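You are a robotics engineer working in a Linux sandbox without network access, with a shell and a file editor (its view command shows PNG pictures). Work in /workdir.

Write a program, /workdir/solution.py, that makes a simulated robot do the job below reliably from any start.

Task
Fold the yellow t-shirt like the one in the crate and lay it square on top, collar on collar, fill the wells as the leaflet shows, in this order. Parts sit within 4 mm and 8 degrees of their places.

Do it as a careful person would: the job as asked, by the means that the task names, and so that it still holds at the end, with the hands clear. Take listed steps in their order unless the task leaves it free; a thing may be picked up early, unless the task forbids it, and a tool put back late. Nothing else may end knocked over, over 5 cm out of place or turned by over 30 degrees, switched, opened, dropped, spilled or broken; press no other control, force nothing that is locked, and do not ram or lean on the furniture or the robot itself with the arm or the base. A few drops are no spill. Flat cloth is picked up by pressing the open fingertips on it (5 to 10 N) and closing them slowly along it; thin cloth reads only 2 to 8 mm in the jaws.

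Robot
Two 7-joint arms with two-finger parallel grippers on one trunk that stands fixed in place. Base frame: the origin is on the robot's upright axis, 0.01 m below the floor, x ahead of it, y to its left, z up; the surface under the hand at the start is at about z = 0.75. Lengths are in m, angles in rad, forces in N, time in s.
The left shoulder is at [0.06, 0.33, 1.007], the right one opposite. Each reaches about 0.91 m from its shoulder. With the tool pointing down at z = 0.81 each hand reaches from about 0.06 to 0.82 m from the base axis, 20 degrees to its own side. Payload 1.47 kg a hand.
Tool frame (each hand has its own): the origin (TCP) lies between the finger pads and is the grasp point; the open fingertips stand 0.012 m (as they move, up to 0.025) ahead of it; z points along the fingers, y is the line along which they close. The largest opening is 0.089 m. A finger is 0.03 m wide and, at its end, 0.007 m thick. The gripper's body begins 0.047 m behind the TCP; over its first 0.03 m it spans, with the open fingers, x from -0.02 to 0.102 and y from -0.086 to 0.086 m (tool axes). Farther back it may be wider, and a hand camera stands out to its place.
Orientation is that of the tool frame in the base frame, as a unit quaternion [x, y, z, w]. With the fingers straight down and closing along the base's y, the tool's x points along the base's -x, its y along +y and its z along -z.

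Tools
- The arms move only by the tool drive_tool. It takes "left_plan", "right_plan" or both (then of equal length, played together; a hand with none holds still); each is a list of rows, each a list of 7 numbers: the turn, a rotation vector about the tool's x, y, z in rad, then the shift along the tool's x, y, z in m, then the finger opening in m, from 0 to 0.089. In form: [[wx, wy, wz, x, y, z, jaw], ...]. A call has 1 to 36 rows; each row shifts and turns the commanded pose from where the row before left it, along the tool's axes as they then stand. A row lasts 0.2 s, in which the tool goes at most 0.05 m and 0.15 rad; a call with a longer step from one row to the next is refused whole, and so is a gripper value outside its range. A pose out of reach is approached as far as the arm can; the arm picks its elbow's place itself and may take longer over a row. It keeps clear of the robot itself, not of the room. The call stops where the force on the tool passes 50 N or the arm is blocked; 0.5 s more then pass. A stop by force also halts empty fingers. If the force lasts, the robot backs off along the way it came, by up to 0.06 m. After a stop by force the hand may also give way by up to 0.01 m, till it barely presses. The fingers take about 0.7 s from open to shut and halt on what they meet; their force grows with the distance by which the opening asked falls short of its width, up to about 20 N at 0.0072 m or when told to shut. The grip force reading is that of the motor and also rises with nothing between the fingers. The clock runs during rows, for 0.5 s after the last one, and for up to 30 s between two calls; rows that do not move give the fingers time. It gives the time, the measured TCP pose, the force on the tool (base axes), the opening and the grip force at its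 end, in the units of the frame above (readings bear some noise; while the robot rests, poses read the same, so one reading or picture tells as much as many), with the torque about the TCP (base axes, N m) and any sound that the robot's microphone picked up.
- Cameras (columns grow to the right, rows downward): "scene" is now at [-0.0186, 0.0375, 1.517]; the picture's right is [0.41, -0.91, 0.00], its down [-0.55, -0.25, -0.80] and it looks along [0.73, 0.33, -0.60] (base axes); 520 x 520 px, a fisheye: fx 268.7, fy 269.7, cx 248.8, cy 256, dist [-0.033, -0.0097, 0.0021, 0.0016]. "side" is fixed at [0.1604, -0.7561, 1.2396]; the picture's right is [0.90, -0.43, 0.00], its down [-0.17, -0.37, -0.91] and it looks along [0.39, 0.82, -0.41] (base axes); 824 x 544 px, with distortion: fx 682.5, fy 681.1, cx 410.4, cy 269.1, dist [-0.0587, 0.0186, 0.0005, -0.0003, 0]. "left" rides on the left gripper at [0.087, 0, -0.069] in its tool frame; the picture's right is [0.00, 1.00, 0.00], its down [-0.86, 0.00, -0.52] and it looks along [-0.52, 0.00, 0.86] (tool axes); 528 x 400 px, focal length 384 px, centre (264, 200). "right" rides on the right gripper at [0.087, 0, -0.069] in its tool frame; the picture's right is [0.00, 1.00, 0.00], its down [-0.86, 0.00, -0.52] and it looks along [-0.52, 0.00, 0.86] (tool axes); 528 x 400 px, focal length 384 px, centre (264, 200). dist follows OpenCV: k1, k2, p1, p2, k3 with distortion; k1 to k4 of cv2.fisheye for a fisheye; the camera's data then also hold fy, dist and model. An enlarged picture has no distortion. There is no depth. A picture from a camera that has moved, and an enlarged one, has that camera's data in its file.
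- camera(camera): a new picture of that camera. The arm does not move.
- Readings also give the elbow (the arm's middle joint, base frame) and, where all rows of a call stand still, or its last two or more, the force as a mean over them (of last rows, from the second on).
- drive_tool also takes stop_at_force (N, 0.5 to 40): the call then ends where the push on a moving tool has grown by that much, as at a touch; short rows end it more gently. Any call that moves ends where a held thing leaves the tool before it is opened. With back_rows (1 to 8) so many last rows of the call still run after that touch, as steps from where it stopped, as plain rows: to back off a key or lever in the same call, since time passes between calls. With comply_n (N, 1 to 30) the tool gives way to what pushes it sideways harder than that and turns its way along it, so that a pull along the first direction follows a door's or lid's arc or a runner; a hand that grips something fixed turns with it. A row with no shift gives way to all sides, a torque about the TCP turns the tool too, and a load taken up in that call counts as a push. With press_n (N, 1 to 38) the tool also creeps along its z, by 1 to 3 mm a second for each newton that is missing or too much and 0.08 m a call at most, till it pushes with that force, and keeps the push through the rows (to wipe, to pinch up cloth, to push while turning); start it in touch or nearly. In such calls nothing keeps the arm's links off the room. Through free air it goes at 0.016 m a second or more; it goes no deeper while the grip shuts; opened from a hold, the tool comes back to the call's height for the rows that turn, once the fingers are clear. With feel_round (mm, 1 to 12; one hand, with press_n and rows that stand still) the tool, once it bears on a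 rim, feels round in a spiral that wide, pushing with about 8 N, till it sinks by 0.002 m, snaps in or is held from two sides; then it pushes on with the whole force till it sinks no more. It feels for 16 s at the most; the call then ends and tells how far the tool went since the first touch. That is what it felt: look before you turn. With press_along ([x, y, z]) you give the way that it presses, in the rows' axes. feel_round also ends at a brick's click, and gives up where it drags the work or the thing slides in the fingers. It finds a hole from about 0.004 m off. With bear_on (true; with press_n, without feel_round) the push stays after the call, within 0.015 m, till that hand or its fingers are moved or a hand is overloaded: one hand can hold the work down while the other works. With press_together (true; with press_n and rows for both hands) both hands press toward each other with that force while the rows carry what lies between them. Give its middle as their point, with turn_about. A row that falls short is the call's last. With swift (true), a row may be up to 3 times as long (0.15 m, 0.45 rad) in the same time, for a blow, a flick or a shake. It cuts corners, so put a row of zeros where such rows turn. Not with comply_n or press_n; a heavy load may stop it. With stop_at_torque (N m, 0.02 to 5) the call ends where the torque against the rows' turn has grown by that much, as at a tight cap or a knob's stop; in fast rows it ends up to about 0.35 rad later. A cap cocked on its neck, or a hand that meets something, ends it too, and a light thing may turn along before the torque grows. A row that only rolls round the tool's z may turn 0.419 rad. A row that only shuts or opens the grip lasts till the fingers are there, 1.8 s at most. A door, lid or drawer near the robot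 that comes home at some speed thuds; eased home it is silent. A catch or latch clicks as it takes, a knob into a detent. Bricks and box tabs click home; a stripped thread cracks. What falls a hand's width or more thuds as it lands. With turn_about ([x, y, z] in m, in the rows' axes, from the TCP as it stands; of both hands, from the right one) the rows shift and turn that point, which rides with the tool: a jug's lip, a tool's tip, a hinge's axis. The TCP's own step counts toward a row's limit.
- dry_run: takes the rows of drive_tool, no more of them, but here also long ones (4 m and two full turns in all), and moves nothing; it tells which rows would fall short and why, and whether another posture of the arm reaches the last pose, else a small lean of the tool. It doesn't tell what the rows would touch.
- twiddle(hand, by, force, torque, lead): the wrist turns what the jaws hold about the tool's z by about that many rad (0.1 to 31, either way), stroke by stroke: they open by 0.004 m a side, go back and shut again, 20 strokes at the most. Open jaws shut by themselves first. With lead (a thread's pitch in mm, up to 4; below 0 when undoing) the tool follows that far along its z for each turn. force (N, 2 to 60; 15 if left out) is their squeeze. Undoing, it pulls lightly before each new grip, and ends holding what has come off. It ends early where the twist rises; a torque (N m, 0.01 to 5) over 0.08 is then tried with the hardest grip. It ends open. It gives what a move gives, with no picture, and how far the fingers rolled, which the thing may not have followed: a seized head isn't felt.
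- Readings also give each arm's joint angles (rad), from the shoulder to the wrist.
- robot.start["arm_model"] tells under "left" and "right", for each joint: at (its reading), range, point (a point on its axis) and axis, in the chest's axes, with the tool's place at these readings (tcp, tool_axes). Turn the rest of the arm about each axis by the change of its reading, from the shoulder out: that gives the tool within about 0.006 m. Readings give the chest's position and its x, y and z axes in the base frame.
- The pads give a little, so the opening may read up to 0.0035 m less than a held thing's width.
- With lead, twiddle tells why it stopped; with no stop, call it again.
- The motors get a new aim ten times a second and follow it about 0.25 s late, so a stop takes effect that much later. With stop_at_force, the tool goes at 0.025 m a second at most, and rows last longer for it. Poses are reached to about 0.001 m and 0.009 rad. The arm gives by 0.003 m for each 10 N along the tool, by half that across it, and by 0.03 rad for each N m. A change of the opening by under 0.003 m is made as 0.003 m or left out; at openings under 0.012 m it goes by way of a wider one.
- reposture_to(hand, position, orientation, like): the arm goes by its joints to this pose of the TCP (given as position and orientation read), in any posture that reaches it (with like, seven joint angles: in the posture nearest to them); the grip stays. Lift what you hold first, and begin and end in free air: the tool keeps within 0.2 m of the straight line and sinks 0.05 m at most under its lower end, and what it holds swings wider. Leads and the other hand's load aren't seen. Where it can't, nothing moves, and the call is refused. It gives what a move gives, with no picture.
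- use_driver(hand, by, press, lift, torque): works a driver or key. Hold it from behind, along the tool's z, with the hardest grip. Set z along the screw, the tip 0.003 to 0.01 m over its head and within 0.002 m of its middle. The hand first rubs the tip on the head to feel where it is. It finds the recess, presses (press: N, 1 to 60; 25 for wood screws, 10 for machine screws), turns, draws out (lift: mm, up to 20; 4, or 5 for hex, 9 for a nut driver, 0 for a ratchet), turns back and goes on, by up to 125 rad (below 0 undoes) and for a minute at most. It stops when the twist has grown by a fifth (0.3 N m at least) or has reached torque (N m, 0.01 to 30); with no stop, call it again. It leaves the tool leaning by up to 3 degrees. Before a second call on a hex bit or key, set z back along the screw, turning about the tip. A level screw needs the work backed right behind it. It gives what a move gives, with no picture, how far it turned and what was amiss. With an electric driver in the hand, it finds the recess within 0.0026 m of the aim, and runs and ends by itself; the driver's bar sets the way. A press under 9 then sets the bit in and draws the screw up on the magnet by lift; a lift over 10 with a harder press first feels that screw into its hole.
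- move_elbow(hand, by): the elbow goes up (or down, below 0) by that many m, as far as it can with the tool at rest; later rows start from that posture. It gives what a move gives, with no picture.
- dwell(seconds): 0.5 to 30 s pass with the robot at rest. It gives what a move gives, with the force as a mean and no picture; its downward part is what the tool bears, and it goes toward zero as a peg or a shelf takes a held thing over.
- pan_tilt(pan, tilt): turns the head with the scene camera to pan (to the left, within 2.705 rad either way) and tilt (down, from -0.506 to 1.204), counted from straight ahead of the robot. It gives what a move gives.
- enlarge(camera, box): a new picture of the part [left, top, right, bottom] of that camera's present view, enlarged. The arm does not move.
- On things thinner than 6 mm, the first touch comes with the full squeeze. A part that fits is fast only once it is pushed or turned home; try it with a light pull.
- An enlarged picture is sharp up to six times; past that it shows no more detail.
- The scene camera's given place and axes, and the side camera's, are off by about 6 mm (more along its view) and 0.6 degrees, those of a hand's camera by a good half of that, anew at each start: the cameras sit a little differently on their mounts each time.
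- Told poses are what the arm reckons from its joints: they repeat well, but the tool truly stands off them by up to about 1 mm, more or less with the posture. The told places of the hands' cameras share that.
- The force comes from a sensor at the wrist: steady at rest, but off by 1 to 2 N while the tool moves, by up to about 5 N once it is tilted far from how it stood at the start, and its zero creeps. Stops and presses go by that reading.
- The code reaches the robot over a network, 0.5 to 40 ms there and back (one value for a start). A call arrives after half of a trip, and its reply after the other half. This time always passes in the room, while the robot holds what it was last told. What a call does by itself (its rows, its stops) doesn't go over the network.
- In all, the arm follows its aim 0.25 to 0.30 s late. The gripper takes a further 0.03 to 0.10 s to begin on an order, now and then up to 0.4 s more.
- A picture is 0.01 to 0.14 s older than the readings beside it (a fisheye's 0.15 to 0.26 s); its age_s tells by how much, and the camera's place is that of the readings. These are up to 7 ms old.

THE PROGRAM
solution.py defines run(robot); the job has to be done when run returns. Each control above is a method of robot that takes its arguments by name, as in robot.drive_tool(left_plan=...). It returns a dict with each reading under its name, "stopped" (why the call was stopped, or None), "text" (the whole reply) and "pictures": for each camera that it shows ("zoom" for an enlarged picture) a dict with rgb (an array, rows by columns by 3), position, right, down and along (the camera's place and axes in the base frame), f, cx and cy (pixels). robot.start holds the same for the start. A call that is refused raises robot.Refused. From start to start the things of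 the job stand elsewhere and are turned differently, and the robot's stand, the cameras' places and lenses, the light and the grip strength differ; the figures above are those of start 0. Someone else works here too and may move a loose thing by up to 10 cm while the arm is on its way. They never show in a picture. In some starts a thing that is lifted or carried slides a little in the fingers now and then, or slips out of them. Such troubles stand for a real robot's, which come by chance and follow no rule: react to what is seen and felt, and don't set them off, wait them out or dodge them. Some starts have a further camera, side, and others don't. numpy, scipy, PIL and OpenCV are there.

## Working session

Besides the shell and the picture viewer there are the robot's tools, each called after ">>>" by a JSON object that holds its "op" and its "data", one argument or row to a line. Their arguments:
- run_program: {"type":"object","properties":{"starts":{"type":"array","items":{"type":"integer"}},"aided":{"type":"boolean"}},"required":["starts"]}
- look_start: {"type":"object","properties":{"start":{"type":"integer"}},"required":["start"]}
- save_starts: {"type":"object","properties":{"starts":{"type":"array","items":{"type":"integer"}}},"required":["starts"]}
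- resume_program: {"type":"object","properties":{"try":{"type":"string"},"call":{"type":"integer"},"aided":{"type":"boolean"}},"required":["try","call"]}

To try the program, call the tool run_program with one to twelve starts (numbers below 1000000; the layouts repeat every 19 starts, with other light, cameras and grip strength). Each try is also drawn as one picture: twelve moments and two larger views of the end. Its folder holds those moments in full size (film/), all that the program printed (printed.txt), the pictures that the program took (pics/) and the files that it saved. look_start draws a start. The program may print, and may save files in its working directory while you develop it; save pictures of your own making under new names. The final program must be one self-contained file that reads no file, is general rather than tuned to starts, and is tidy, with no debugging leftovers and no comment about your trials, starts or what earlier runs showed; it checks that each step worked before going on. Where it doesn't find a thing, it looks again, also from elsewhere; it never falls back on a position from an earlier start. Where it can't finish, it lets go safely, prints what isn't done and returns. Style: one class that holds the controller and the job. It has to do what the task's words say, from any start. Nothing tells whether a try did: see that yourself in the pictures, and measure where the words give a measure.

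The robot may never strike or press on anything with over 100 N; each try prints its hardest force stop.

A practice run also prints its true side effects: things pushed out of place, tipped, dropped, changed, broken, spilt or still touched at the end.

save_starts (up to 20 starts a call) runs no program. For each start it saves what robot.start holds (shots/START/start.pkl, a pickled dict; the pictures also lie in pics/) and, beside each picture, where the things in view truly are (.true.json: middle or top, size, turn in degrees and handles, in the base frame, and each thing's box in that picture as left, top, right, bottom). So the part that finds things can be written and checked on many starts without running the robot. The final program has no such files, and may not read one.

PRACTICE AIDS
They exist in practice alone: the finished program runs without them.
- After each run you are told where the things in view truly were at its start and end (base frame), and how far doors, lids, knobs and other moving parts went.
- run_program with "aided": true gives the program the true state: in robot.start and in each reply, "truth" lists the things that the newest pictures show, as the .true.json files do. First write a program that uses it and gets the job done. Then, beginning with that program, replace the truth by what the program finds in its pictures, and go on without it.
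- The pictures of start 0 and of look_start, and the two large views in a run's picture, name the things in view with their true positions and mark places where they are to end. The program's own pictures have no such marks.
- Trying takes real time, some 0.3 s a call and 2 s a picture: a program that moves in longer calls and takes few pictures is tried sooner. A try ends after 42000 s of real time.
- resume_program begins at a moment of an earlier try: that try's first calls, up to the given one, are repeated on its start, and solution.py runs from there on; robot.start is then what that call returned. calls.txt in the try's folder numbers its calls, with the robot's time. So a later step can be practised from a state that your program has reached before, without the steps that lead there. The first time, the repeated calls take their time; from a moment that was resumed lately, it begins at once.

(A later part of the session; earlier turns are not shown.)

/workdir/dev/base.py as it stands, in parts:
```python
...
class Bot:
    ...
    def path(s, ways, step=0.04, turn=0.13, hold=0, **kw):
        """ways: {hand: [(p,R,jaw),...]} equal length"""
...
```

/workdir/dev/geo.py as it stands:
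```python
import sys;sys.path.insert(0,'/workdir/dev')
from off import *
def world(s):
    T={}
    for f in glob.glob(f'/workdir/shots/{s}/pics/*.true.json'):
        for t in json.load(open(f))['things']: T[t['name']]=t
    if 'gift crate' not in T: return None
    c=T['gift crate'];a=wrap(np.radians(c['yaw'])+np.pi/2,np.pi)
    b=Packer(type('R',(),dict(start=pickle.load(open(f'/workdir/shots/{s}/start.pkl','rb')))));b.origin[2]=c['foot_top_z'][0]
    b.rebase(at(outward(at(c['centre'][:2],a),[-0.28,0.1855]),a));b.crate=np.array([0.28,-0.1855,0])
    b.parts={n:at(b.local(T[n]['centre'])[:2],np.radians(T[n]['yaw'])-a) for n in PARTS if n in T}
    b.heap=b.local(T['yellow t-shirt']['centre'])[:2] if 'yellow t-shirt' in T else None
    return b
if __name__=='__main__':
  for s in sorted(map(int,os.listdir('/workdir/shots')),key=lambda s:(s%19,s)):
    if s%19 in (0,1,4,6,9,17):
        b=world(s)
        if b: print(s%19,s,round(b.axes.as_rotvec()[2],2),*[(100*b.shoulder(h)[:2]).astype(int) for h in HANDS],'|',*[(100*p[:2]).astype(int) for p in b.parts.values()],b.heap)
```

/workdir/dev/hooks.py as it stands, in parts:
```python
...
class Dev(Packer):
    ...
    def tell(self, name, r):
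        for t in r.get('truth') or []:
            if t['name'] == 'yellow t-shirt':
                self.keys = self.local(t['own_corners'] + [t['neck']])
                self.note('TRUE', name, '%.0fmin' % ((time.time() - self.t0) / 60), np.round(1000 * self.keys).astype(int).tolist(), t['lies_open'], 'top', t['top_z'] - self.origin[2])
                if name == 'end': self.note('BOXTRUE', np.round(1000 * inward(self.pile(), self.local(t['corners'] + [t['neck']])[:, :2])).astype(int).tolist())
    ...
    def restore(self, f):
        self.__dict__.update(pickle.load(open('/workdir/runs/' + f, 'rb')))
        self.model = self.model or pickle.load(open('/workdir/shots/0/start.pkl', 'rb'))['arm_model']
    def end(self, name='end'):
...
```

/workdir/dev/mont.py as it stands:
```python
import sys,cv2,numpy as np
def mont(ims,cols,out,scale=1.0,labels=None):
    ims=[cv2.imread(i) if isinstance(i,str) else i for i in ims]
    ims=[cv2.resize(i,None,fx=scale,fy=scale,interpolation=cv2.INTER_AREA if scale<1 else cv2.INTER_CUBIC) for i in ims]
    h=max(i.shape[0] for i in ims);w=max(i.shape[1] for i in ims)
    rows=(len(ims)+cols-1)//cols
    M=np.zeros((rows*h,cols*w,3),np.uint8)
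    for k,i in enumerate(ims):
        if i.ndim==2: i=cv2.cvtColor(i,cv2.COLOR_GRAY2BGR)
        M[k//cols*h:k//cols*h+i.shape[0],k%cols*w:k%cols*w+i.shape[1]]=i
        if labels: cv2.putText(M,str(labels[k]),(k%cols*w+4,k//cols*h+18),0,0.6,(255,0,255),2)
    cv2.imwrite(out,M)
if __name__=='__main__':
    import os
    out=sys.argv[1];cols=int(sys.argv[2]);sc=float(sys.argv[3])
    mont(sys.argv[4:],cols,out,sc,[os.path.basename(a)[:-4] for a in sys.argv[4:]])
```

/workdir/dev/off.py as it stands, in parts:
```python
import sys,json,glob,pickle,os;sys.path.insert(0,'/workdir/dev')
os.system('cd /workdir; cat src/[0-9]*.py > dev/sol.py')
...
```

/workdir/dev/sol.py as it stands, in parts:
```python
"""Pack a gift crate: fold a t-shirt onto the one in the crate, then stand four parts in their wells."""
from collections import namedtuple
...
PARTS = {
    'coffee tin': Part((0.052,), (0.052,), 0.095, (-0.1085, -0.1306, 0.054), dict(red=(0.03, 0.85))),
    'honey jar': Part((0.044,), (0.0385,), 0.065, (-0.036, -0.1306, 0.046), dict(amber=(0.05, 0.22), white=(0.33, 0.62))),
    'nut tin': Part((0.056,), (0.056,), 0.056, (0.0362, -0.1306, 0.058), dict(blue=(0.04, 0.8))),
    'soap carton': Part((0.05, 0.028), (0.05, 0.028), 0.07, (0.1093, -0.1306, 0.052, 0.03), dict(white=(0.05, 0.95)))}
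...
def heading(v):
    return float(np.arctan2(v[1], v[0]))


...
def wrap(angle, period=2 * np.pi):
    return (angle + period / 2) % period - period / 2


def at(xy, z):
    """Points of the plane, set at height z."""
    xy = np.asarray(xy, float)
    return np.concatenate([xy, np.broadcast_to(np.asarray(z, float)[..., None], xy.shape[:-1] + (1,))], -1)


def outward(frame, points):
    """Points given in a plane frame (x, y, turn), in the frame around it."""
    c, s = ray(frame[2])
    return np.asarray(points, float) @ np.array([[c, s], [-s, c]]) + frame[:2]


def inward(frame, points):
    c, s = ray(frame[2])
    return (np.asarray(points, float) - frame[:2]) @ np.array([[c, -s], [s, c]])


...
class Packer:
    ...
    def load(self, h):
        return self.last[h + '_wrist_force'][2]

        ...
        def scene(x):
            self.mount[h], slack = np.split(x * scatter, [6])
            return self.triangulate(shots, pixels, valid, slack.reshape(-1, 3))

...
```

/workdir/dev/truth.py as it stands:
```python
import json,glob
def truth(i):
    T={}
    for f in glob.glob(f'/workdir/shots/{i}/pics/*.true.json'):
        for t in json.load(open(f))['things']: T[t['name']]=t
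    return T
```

```bash
cd /workdir && cat > /tmp/p.py <<'E'
import sys;sys.path.insert(0,'/workdir/dev')
from off import *
names=set();n=0
for s in sorted(map(int,os.listdir('/workdir/shots')),key=lambda s:(s%19,s)):
    T={}
    for f in glob.glob(f'/workdir/shots/{s}/pics/*.true.json'):
        for t in json.load(open(f))['things']: T[t['name']]=t
    names|=set(T)
    ks=[k for k in T if 'fold' in k or 'pile' in k or ('shirt' in k and k!='yellow t-shirt')]
    if ks and 'gift crate' in T:
        c=T['gift crate'];a=wrap(np.radians(c['yaw'])+np.pi/2,np.pi);t=T[ks[0]]
        if n<1: print(t)
        n+=1
        if n%3==0: print(s,np.round(inward(at(c['centre'][:2],a),t['centre'][:2]),3),t.get('size'),t.get('yaw',0)-c['yaw'],np.round(np.subtract(t.get('foot_top_z'),c['foot_top_z'][0]),3))
print(names)
E
python /tmp/p.py
```

```text
{'name': 'folded yellow t-shirt', 'centre': [0.669, 0.007, 0.761], 'size': [0.215, 0.244, 0.021], 'yaw': -85.0, 'tilt': 0, 'foot_top_z': [0.751, 0.772], 'box': [0, 211, 128, 354]}
133 [-0.003  0.049] [0.215, 0.244, 0.021] 0.0 [0.008 0.028]
2 [-0.003  0.05 ] [0.215, 0.244, 0.021] 0.0 [0.008 0.029]
136 [-0.003  0.049] [0.215, 0.244, 0.021] 0.0 [0.008 0.029]
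5 [-0.002  0.049] [0.215, 0.244, 0.021] -1.0 [0.008 0.029]
6 [-0.004  0.05 ] [0.215, 0.244, 0.021] 0.0 [0.008 0.029]
102 [-0.003  0.049] [0.215, 0.244, 0.021] 0.0 [0.008 0.029]
103 [-0.003  0.05 ] [0.215, 0.244, 0.021] -1.0 [0.008 0.028]
123 [-0.003  0.049] [0.215, 0.244, 0.021] 0.0 [0.008 0.029]
11 [-0.003  0.05 ] [0.215, 0.244, 0.021] 0.0 [0.008 0.029]
126 [-0.004  0.049] [0.215, 0.244, 0.021] 0.0 [0.008 0.029]
127 [-0.003  0.05 ] [0.215, 0.244, 0.021] -1.0 [0.008 0.029]
128 [-0.003  0.05 ] [0.215, 0.244, 0.021] -1.0 [0.008 0.029]
16 [-0.002  0.049] [0.215, 0.244, 0.021] 0.0 [0.008 0.029]
131 [-0.003  0.05 ] [0.215, 0.244, 0.021] 0.0 [0.008 0.029]
{'honey jar', 'yellow t-shirt', 'folded yellow t-shirt', 'gift crate', 'soap carton', 'coffee tin', 'nut tin'}
```

```bash
cd /workdir && python dev/geo.py; ls shots | sort -n | awk '$1%19==4' | tr '\n' ' '; ls -d runs/*_start* | awk -F'start' '$2%19==4' | tr '\n' ' '
```

```text
0 19 0.09 [-30  23] [-35 -41] | [  4 -25] [9 6] [  6 -36] [ 16 -49] [0.2367 0.4788]
0 114 0.09 [-30  23] [-35 -41] | [  4 -25] [9 6] [  6 -36] [ 16 -49] [0.2367 0.4788]
0 133 0.09 [-30  23] [-35 -41] | [  4 -25] [9 6] [  6 -36] [ 16 -49] [0.2367 0.4788]
1 1 0.09 [-30   0] [-36 -66] | [  6 -29] [16 11] [  3 -43] [  8 -20] [0.2282 0.3922]
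1 115 0.09 [-30   0] [-36 -66] | [  6 -29] [16 11] [  3 -43] [  8 -20] [0.2282 0.3922]
4 4 0.7 [-22   5] [-64 -45] | [ 15 -47] [14  4] [  5 -26] [5 0] [0.1839 0.4421]
4 118 0.7 [-22  25] [-64 -25] | [ 15 -47] [14  4] [  5 -26] [5 0] [0.184  0.4407]
6 6 -0.03 [-45  56] [-43  -9] | [  5 -23] [16 10] [  7 -43] [  7 -14] [0.1915 0.5138]
6 139 -0.03 [-45  56] [-43  -9] | [  5 -23] [16 10] [  7 -43] [  7 -14] [0.1915 0.5138]
9 104 -0.05 [-35  18] [-32 -47] | [  2 -26] [3 2] [ 14 -48] [ 7 -7] [0.2016 0.5083]
9 123 -0.05 [-35  18] [-32 -47] | [  2 -26] [3 2] [ 14 -48] [ 7 -7] [0.2016 0.5083]
17 112 0.03 [-35  16] [-37 -49] | [  7 -25] [17 10] [ 5 -9] [ 13 -42] [0.2297 0.4657]
17 131 0.03 [-35  16] [-37 -49] | [  7 -25] [17 10] [ 5 -9] [ 13 -42] [0.2307 0.4656]
4 118 137 runs/002_start4 runs/016_start23 runs/017_start4 runs/020_start118 
```

```bash
cd /workdir && cat > /tmp/p.py <<'E'
import sys;sys.path.insert(0,'/workdir/dev')
from off import *
for s in (4,118,137):
    T={}
    for f in glob.glob(f'/workdir/shots/{s}/pics/*.true.json'):
        for t in json.load(open(f))['things']: T[t['name']]=t
    print(s,{k:(v['centre'],v.get('yaw')) for k,v in T.items()})
ims=[cv2.imread(f) for s in (4,118,137) for f in sorted(glob.glob(f'/workdir/shots/{s}/pics/*scene.png'))]
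cv2.imwrite('/workdir/tmp/a.png',np.hstack([cv2.resize(i,(520,520)) for i in ims]))
E
python /tmp/p.py; grep -h -i -m3 "crate" runs/016_start23/*.txt | cut -c1-200 | head
```

```text
4 {'yellow t-shirt': ([0.124, 0.891, 0.76], None), 'coffee tin': ([0.687, 0.169, 0.781], 116.0), 'honey jar': ([0.347, 0.557, 0.766], 33.0), 'nut tin': ([0.485, 0.266, 0.762], 122.0), 'soap carton': ([0.307, 0.471, 0.769], 46.0), 'folded yellow t-shirt': ([0.567, 0.509, 0.752], -51.0), 'gift crate': ([0.601, 0.472, 0.752], -50.0)}
118 {'yellow t-shirt': ([0.252, 0.736, 0.772], None), 'coffee tin': ([0.815, 0.014, 0.793], 116.0), 'honey jar': ([0.475, 0.403, 0.778], 33.0), 'nut tin': ([0.612, 0.112, 0.774], 122.0), 'soap carton': ([0.434, 0.317, 0.781], 46.0), 'folded yellow t-shirt': ([0.695, 0.355, 0.764], -51.0), 'gift crate': ([0.728, 0.318, 0.764], -50.0)}
137 {'yellow t-shirt': ([0.252, 0.736, 0.764], None), 'coffee tin': ([0.815, 0.014, 0.785], 116.0), 'honey jar': ([0.475, 0.403, 0.77], 33.0), 'nut tin': ([0.612, 0.112, 0.766], 122.0), 'soap carton': ([0.434, 0.317, 0.773], 46.0)}
    c = T['gift crate']; F = np.array([*c['centre'][:2], np.radians(c['yaw'] + 90)])
KeyError: 'gift crate'
KeyError('gift crate')
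```

View /workdir/tmp/a.png

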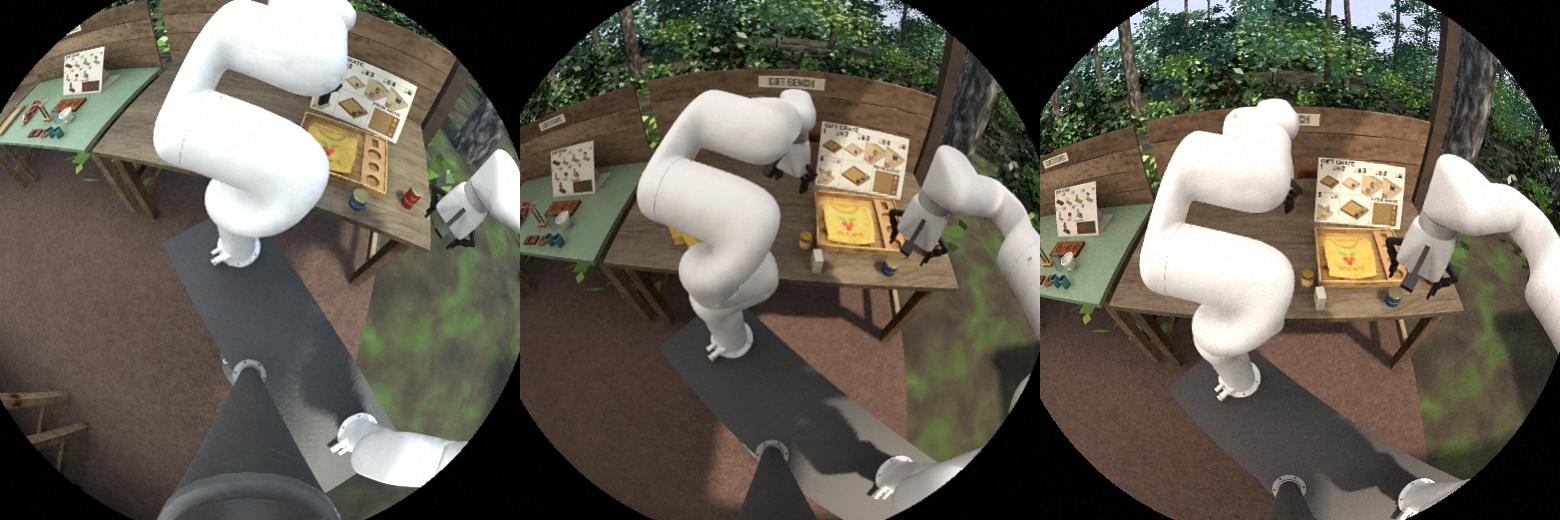

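>>> {"op": "save_starts", "data": {
  "starts": [23,42,61,80,99,156,175,194,213,232]
}}

```text
shots/23: start.pkl, pics/000_scene.true.json, pics/000_right.true.json, pics/000_left.true.json, pics/000_side.true.json
shots/42: start.pkl, pics/000_scene.true.json, pics/000_right.true.json, pics/000_left.true.json, pics/000_side.true.json
shots/61: start.pkl, pics/000_scene.true.json, pics/000_right.true.json, pics/000_left.true.json, pics/000_side.true.json
shots/80: start.pkl, pics/000_scene.true.json, pics/000_right.true.json, pics/000_left.true.json, pics/000_side.true.json
shots/99: start.pkl, pics/000_scene.true.json, pics/000_right.true.json, pics/000_left.true.json, pics/000_side.true.json
shots/156: start.pkl, pics/000_scene.true.json, pics/000_right.true.json, pics/000_left.true.json, pics/000_side.true.json
shots/175: start.pkl, pics/000_scene.true.json, pics/000_right.true.json, pics/000_left.true.json, pics/000_side.true.json
shots/194: start.pkl, pics/000_scene.true.json, pics/000_right.true.json, pics/000_left.true.json, pics/000_side.true.json
shots/213: start.pkl, pics/000_scene.true.json, pics/000_right.true.json, pics/000_left.true.json, pics/000_side.true.json
shots/232: start.pkl, pics/000_scene.true.json, pics/000_right.true.json, pics/000_left.true.json, pics/000_side.true.json
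```

```bash
cd /workdir && cat > /tmp/p.py <<'E'
import sys;sys.path.insert(0,'/workdir/dev')
from off import *
for s in (4,23,42,61,80,99,118,137,156,175,194,213,232):
    T={}
    for f in glob.glob(f'/workdir/shots/{s}/pics/*.true.json'):
        for t in json.load(open(f))['things']: T[t['name']]=t
    ref=dict(zip(PARTS,[(.15,-.475),(.145,.045),(.055,-.265),(.05,0.005)]))
    k=[n for n in PARTS if n in T]
    if len(k)<2: print(s,k);continue
    A=np.array([T[n]['centre'][:2] for n in k]);B=np.array([ref[n] for n in k])
    a=wrap(heading(A[0]-A[-1])-heading(B[0]-B[-1]));o=A.mean(0)-outward(np.array([0,0,a]),B.mean(0))
    print(s,round(a,2),np.round(inward(at(o,a),[[.06,.33],[.06,-.33]]),2).tolist(),T[k[0]]['foot_top_z'][0])
E
python /tmp/p.py
```

```text
4 0.69 [[-0.23, 0.05], [-0.65, -0.45]] 0.734
23 -0.09 [[-0.45, 0.47], [-0.39, -0.19]] 0.736
42 0.69 [[-0.23, 0.25], [-0.65, -0.25]] 0.749
61 0.69 [[-0.23, 0.25], [-0.65, -0.25]] 0.747
80 0.69 [[-0.23, 0.25], [-0.65, -0.25]] 0.738
99 0.69 [[-0.23, 0.25], [-0.65, -0.25]] 0.74
118 0.69 [[-0.23, 0.25], [-0.65, -0.25]] 0.746
137 0.69 [[-0.23, 0.25], [-0.65, -0.25]] 0.738
156 0.69 [[-0.23, 0.25], [-0.65, -0.25]] 0.749
175 0.69 [[-0.23, 0.25], [-0.65, -0.25]] 0.739
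194 -0.09 [[-0.4, 0.52], [-0.34, -0.13]] 0.731
213 -0.09 [[-0.45, 0.47], [-0.39, -0.19]] 0.735
232 0.69 [[-0.23, 0.25], [-0.65, -0.25]] 0.739
```

```bash
cd /workdir && for s in 1003 1066 1002 1007 1013; do echo == $s; grep -E "Trying|Stopped|FALLEN|RECOVER|ERR|SHORT" runs/036_start$s/log.txt | cut -c1-170 | awk '!seen[substr($0,7)]++' | tail -n 12; done; cat dev/plan.py | head -20; ls runs/036_start1003
```

```text
== 1003
[706] FALLEN coffee tin [ 0.203 -0.34   0.06 ] 0.3027 [ 0.2261 -0.3423  0.0518] [0.9996 0.0253 0.0129]
[706] ERR coffee tin [ 0.0002  0.0003 -0.0002] 90
[706] RECOVER 9.999 right [-0.3487 -0.0684 -0.9347] [ 0.905  -0.2231 -0.3624] [ 0.23 -0.44  0.  ]
[803] FALLEN coffee tin [ 0.203 -0.34   0.06 ] 0.3029 [ 0.2255 -0.3418  0.0525] [0.9992 0.0405 0.0078]
[803] ERR coffee tin [-0.0005  0.0007  0.0005] 90
[803] RECOVER 10.0575 right [-0.3486 -0.171  -0.9216] [ 0.905  -0.2231 -0.3624] [ 0.23 -0.44  0.  ]
[897] FALLEN coffee tin [ 0.203 -0.34   0.06 ] 0.3035 [ 0.2259 -0.3418  0.0522] [0.9995 0.0292 0.0143]
[897] ERR coffee tin [-0.      0.0008  0.0001] 90
[897] RECOVER 9.9671 right [-0.3446 -0.1624 -0.9246] [ 0.905  -0.2231 -0.3624] [ 0.23 -0.44  0.  ]
[989] FALLEN coffee tin [ 0.203 -0.34   0.06 ] 0.3049 [ 0.2259 -0.3422  0.0525] [0.9996 0.0177 0.0217]
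[989] ERR coffee tin [-0.0001  0.0003  0.0004] 90
[989] RECOVER 9.6595 right [-0.341  -0.0605 -0.9381] [ 0.905  -0.2231 -0.3624] [ 0.23 -0.44  0.  ]
== 1066
[704] FALLEN coffee tin [ 0.189 -0.312  0.05 ] 0.3751 [ 0.2131 -0.3075  0.0523] [0.9991 0.0413 0.0072]
[704] ERR coffee tin [ 0.0002 -0.0003  0.0001] 90
[704] RECOVER 7.6343 right [-0.3552 -0.0188 -0.9346] [ 0.9186 -0.1578 -0.3624] [ 0.21 -0.43  0.  ]
[796] FALLEN coffee tin [ 0.189 -0.312  0.05 ] 0.3698 [ 0.2127 -0.307   0.0521] [ 0.9983  0.0574 -0.0031]
[796] ERR coffee tin [-0.0001  0.0003 -0.    ] 90
[796] RECOVER 7.9812 right [-0.3634 -0.0434 -0.9306] [ 0.919  -0.1554 -0.3624] [ 0.22 -0.43  0.  ]
[889] FALLEN coffee tin [ 0.182 -0.312  0.06 ] 0.3604 [ 0.2127 -0.3074  0.0516] [0.9981 0.0618 0.0024]
[889] ERR coffee tin [-0.0001 -0.0002 -0.0006] 90
[889] RECOVER 7.8187 right [-0.356  -0.0777 -0.9312] [ 0.9186 -0.1578 -0.3624] [ 0.21 -0.43  0.  ]
[981] FALLEN coffee tin [ 0.189 -0.312  0.05 ] 0.3688 [ 0.2129 -0.3074  0.0512] [ 0.9982  0.0604 -0.0029]
[981] ERR coffee tin [ 0.0001 -0.0002 -0.001 ] 90
[981] RECOVER 7.9929 right [-0.3629 -0.046  -0.9307] [ 0.9186 -0.1578 -0.3624] [ 0.21 -0.43  0.  ]
== 1002
[846] FALLEN honey jar [ 0.161 -0.039  0.05 ] 0.2261 [ 0.1598 -0.0468  0.0296] [-0.0243 -0.9997 -0.001 ]
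[846] ERR honey jar [ 0.0005 -0.0006 -0.0008] 90
[846] RECOVER 5.0221 left [ 0.6033  0.3485 -0.7173] [ 0.7231 -0.5881 -0.3624] [ 0.06 -0.05  0.  ]
[947] FALLEN honey jar [ 0.161 -0.039  0.04 ] 0.1979 [ 0.1595 -0.0469  0.0296] [-0.0371 -0.9993 -0.0035]
[947] ERR honey jar [ 0.0002 -0.0008 -0.0007] 90
[947] RECOVER 5.175 left [ 0.5615  0.3444 -0.7524] [ 0.7231 -0.5881 -0.3624] [ 0.06 -0.05  0.  ]
[1047] FALLEN honey jar [ 0.161 -0.039  0.04 ] 0.2212 [ 0.1599 -0.0465  0.0298] [-0.038  -0.9991 -0.019 ]
[1047] ERR honey jar [ 0.0006 -0.0003 -0.0006] 90
[1047] RECOVER 5.1395 right [ 0.2253  0.9195 -0.3222] [-0.3177 -0.2252 -0.9211] [ 0.06 -0.05  0.  ]
[1145] FALLEN honey jar [ 0.161 -0.039  0.05 ] 0.2039 [ 0.16   -0.047   0.0296] [-0.0065 -0.9999  0.0088]
[1145] ERR honey jar [ 0.0007 -0.0009 -0.0007] 90
[1145] RECOVER 5.0096 right [ 0.1901  0.9168 -0.3513] [-0.3177 -0.2252 -0.9211] [ 0.06 -0.05  0.  ]
== 1007
[2306] FALLEN soap carton [ 0.021 -0.564  0.03 ] 0.0775 [ 0.0244 -0.5668 -0.0122] [-0.0055  0.9992 -0.0408]
[2328] FALLEN soap carton [ 0.497 -0.032  0.05 ] 0.0966 [ 0.5073 -0.0423  0.0269] [ 0.0788  0.9884 -0.1302]
[2342] FALLEN soap carton [ 0.014 -0.55   0.08 ] 0.0667 [ 0.0247 -0.5675 -0.013 ] [-0.0178  0.9978 -0.0638]
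[2362] FALLEN soap carton [ 0.462 -0.053  0.08 ] 0.0819 [ 0.5025 -0.0705  0.0295] [ 0.3755  0.8061 -0.4574]
[2383] FALLEN soap carton [ 0.021 -0.004  0.02 ] 0.0208 [0.0289 0.0125 0.0101] [0.2762 0.4642 0.8416]
[2399] FALLEN soap carton [ 0.497 -0.165  0.04 ] 0.1 [ 0.5029 -0.1539  0.0302] [-0.0493 -0.9968 -0.0635]
[2418] FALLEN soap carton [0.014 0.003 0.07 ] 0.0231 [0.0018 0.0086 0.0678] [0.2014 0.3855 0.9005]
[2438] FALLEN soap carton [0.021 0.045 0.03 ] 0.0192 [0.0272 0.0146 0.0035] [ 0.0027  0.9991 -0.0412]
[2462] FALLEN soap carton [ 0.385 -0.354  0.09 ] 0.0907 [ 0.3889 -0.3497  0.0634] [-0.9432  0.145  -0.299 ]
[2482] FALLEN soap carton [ 0.441 -0.102  0.09 ] 0.0441 [ 0.4361 -0.1116  0.1306] [-0.2388  0.3745  0.896 ]
[2499] FALLEN soap carton [ 0.49  -0.081  0.04 ] 0.0763 [ 0.5067 -0.0564  0.0235] [-0.0828 -0.9595 -0.2693]
[2525] FALLEN soap carton [ 0.161 -0.578  0.02 ] 0.0189 [ 0.1676 -0.5768  0.012 ] [-1.0e+00 -5.0e-04  5.6e-03]
== 1013
[1778] FALLEN honey jar [ 0.49  -0.319  0.05 ] 0.019 [ 0.4726 -0.3171  0.0248] [-0.994  -0.0358 -0.103 ]
[1798] FALLEN honey jar [ 0.385 -0.088  0.09 ] 0.0117 [ 0.4069 -0.0618  0.1199] [-0.0228 -0.2054  0.9784]
[1820] FALLEN honey jar [ 0.091 -0.137  0.09 ] 0.0261 [ 0.1077 -0.1711  0.0719] [-0.8464 -0.1822 -0.5005]
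[1838] FALLEN honey jar [ 0.413 -0.046  0.09 ] 0.0106 [ 0.4174 -0.051   0.1183] [ 0.0025 -0.1003  0.995 ]
[1857] FALLEN honey jar [ 0.455 -0.305  0.09 ] 0.0224 [ 0.4725 -0.3182  0.027 ] [-0.9914 -0.0862 -0.0982]
[1878] FALLEN honey jar [ 0.399 -0.144  0.09 ] 0.0134 [ 0.4132 -0.1473  0.1184] [-8.530e-02 -6.000e-04  9.964e-01]
[1878] ERR honey jar [ 0.0001 -0.0018  0.0005] 34
[1878] RECOVER 2.0302 right [ 0.5232  0.0271 -0.8518] [-0.0964  0.0259 -0.995 ] [ 0.06 -0.08  0.  ]
Trying again: the fingers do not get round the honey jar
[1981] FALLEN honey jar [ 0.182 -0.13   0.04 ] 0.1932 [ 0.158  -0.1305  0.0447] [-0.6914 -0.0045  0.7225]
[1981] ERR honey jar [-0.0014 -0.0018  0.0002] 45
[1981] RECOVER 2.6663 right [ 0.5719 -0.1293 -0.8101] [-0.1919  0.0516 -0.9801] [ 0.06 -0.08  0.  ]
import sys;sys.path.insert(0,'/workdir/dev')
from geo import *
from cm import load
seen=set()
for s in sorted(map(int,os.listdir('/workdir/shots')),key=lambda s:(s%19,s)):
    b=world(s)
    if b and s%19 not in seen and len(b.parts)==4:
        seen.add(s%19);print('\n',s%19,end=' ');b.note=lambda *w:print(np.round(w[1:],2),end='');b.plan_bench();b.cloth=norm(b.bench-b.heap)<0.11
        for name in sorted(b.parts, key=lambda name: b.parts[name][1]):
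            if b.intrusion(name, b.parts[name][:2]) > 0:
                g=b.free_spot(name)
                try: pl=b.plan_grip(name,g,0.0)[0][0]
                except Exception as e: pl=e
                print(' ',name[0],g[:2].round(2),pl,b.route(name,b.parts[name][:2],g[:2])[:,2].max().round(2),end='');b.parts[name]=g
calls.txt
film
film.png
log.txt
o01_obs.pkl
pics
printed.txt
solution.py
```

```bash
cd /workdir && for s in 1134 1140; do grep -B3 -A9 "do not get round" runs/035_start$s/log.txt | grep -v -E "TRUE|AT" | cut -c1-150; done; head -c 600 runs/035_start1134/calls.txt; grep -n -i "force" runs/035_start1134/calls.txt | tail -n 22 | cut -c1-140 | head -8; tail -n 12 runs/035_start1134/printed.txt | cut -c1-400
```

```text
[683] well coffee tin [-0.0001  0.0001  0.    ] 0.7261
[697] top coffee tin 0.7704
[701] top coffee tin 0.8133
Trying again: the fingers do not get round the coffee tin
[745] well coffee tin [-0.0003 -0.0002  0.    ] 0.7298
[760] top coffee tin 0.765
[764] top coffee tin 0.7966
[769] grip coffee tin right 6.0214 0.0 [-0.0004  0.0001  0.    ] 0.0515 19.7
[779] seated [0. 0.] 0.0078 [-1.0, 0.1, 2.3]
[790] top coffee tin 0.6614
[790] sits coffee tin [ 0.0015  0.0003 -0.0131]
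[624] well nut tin [-0.0004  0.0001  0.    ] 0.786
[639] top nut tin 0.802
[643] top nut tin 0.8063
Trying again: the fingers do not get round the nut tin
[686] well nut tin [0.     0.0002 0.    ] 0.7975
[701] top nut tin 0.778
[705] top nut tin 0.7911
[710] grip nut tin right 0.0 0.0 [ 0.0013 -0.0003  0.    ] 0.0557 19.1
[721] seated [0. 0.] 0.008 [0.3, 0.8, 3.7]
[731] top nut tin 0.7487
[731] sits nut tin [ 0.0009 -0.0004  0.0017]
1 3.8 s reposture_to
2 6.6 s drive_tool
3 9.0 s drive_tool
4 10.6 s drive_tool
5 10.6 s camera
6 15.0 s drive_tool
7 16.9 s reposture_to
8 18.1 s drive_tool
9 18.9 s drive_tool
10 18.9 s camera
11 21.7 s reposture_to
12 22.9 s drive_tool
13 23.7 s drive_tool
14 23.7 s camera
15 24.9 s drive_tool
16 25.7 s drive_tool
17 25.8 s camera
18 29.4 s reposture_to
19 31.4 s drive_tool
20 32.2 s drive_tool
21 32.2 s camera
22 35.0 s reposture_to
23 36.2 s drive_tool
24 37.0 s drive_tool
25 37.0 s camera
26 38.3 s drive_tool
27 39.1 s drive_tool
28 39.1 s camera
29 42.3 s reposture_to
30 43.5 s drive_too
```

```bash
cd /workdir && for p in "1134 700 706 763 766" "1140 642 648 704 707"; do set -- $p; d=runs/035_start$1; awk -v a=$2 -v b=$3 -v c=$4 -v e=$5 '($2>=a&&$2<=b)||($2>=c&&$2<=e)' $d/calls.txt | tr '\n' ';'; echo; for n in $(awk -v a=$2 -v b=$3 -v c=$4 -v e=$5 '(($2>=a&&$2<=b)||($2>=c&&$2<=e))&&$4=="camera"{print $1}' $d/calls.txt); do cat $d/pics/${n}_*t.json | cut -c1-150; echo; done; done; ls runs/035_start1134/pics | tail -n 4; cat runs/035_start1134/printed.txt | tail -n 5
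```

```text
463 700.2 s reposture_to;464 701.4 s drive_tool;465 701.5 s camera;466 702.5 s drive_tool;467 703.8 s drive_tool;468 703.8 s camera;469 705.0 s drive_tool;508 763.0 s reposture_to;509 764.1 s drive_tool;510 764.2 s camera;511 765.2 s drive_tool;



444 642.7 s drive_tool;445 642.7 s camera;446 643.7 s drive_tool;447 645.6 s drive_tool;448 645.6 s camera;449 646.8 s drive_tool;450 647.8 s drive_tool;489 704.2 s reposture_to;490 705.4 s drive_tool;491 705.5 s camera;492 706.5 s drive_tool;
{"position": [0.3996, -0.0249, 1.0654], "right": [0.9151, 0.3354, 0.2236], "down": [0.3603, -0.9293, -0.0807], "along": [0.1809, 0.1544, -0.9713], "f"



686_right.json
686_right.png
689_right.json
689_right.pngcat: 'runs/035_start1134/pics/465_*t.json': No such file or directory
cat: 'runs/035_start1134/pics/468_*t.json': No such file or directory
cat: 'runs/035_start1134/pics/510_*t.json': No such file or directory
cat: 'runs/035_start1140/pics/448_*t.json': No such file or directory
cat: 'runs/035_start1140/pics/491_*t.json': No such file or directory
```

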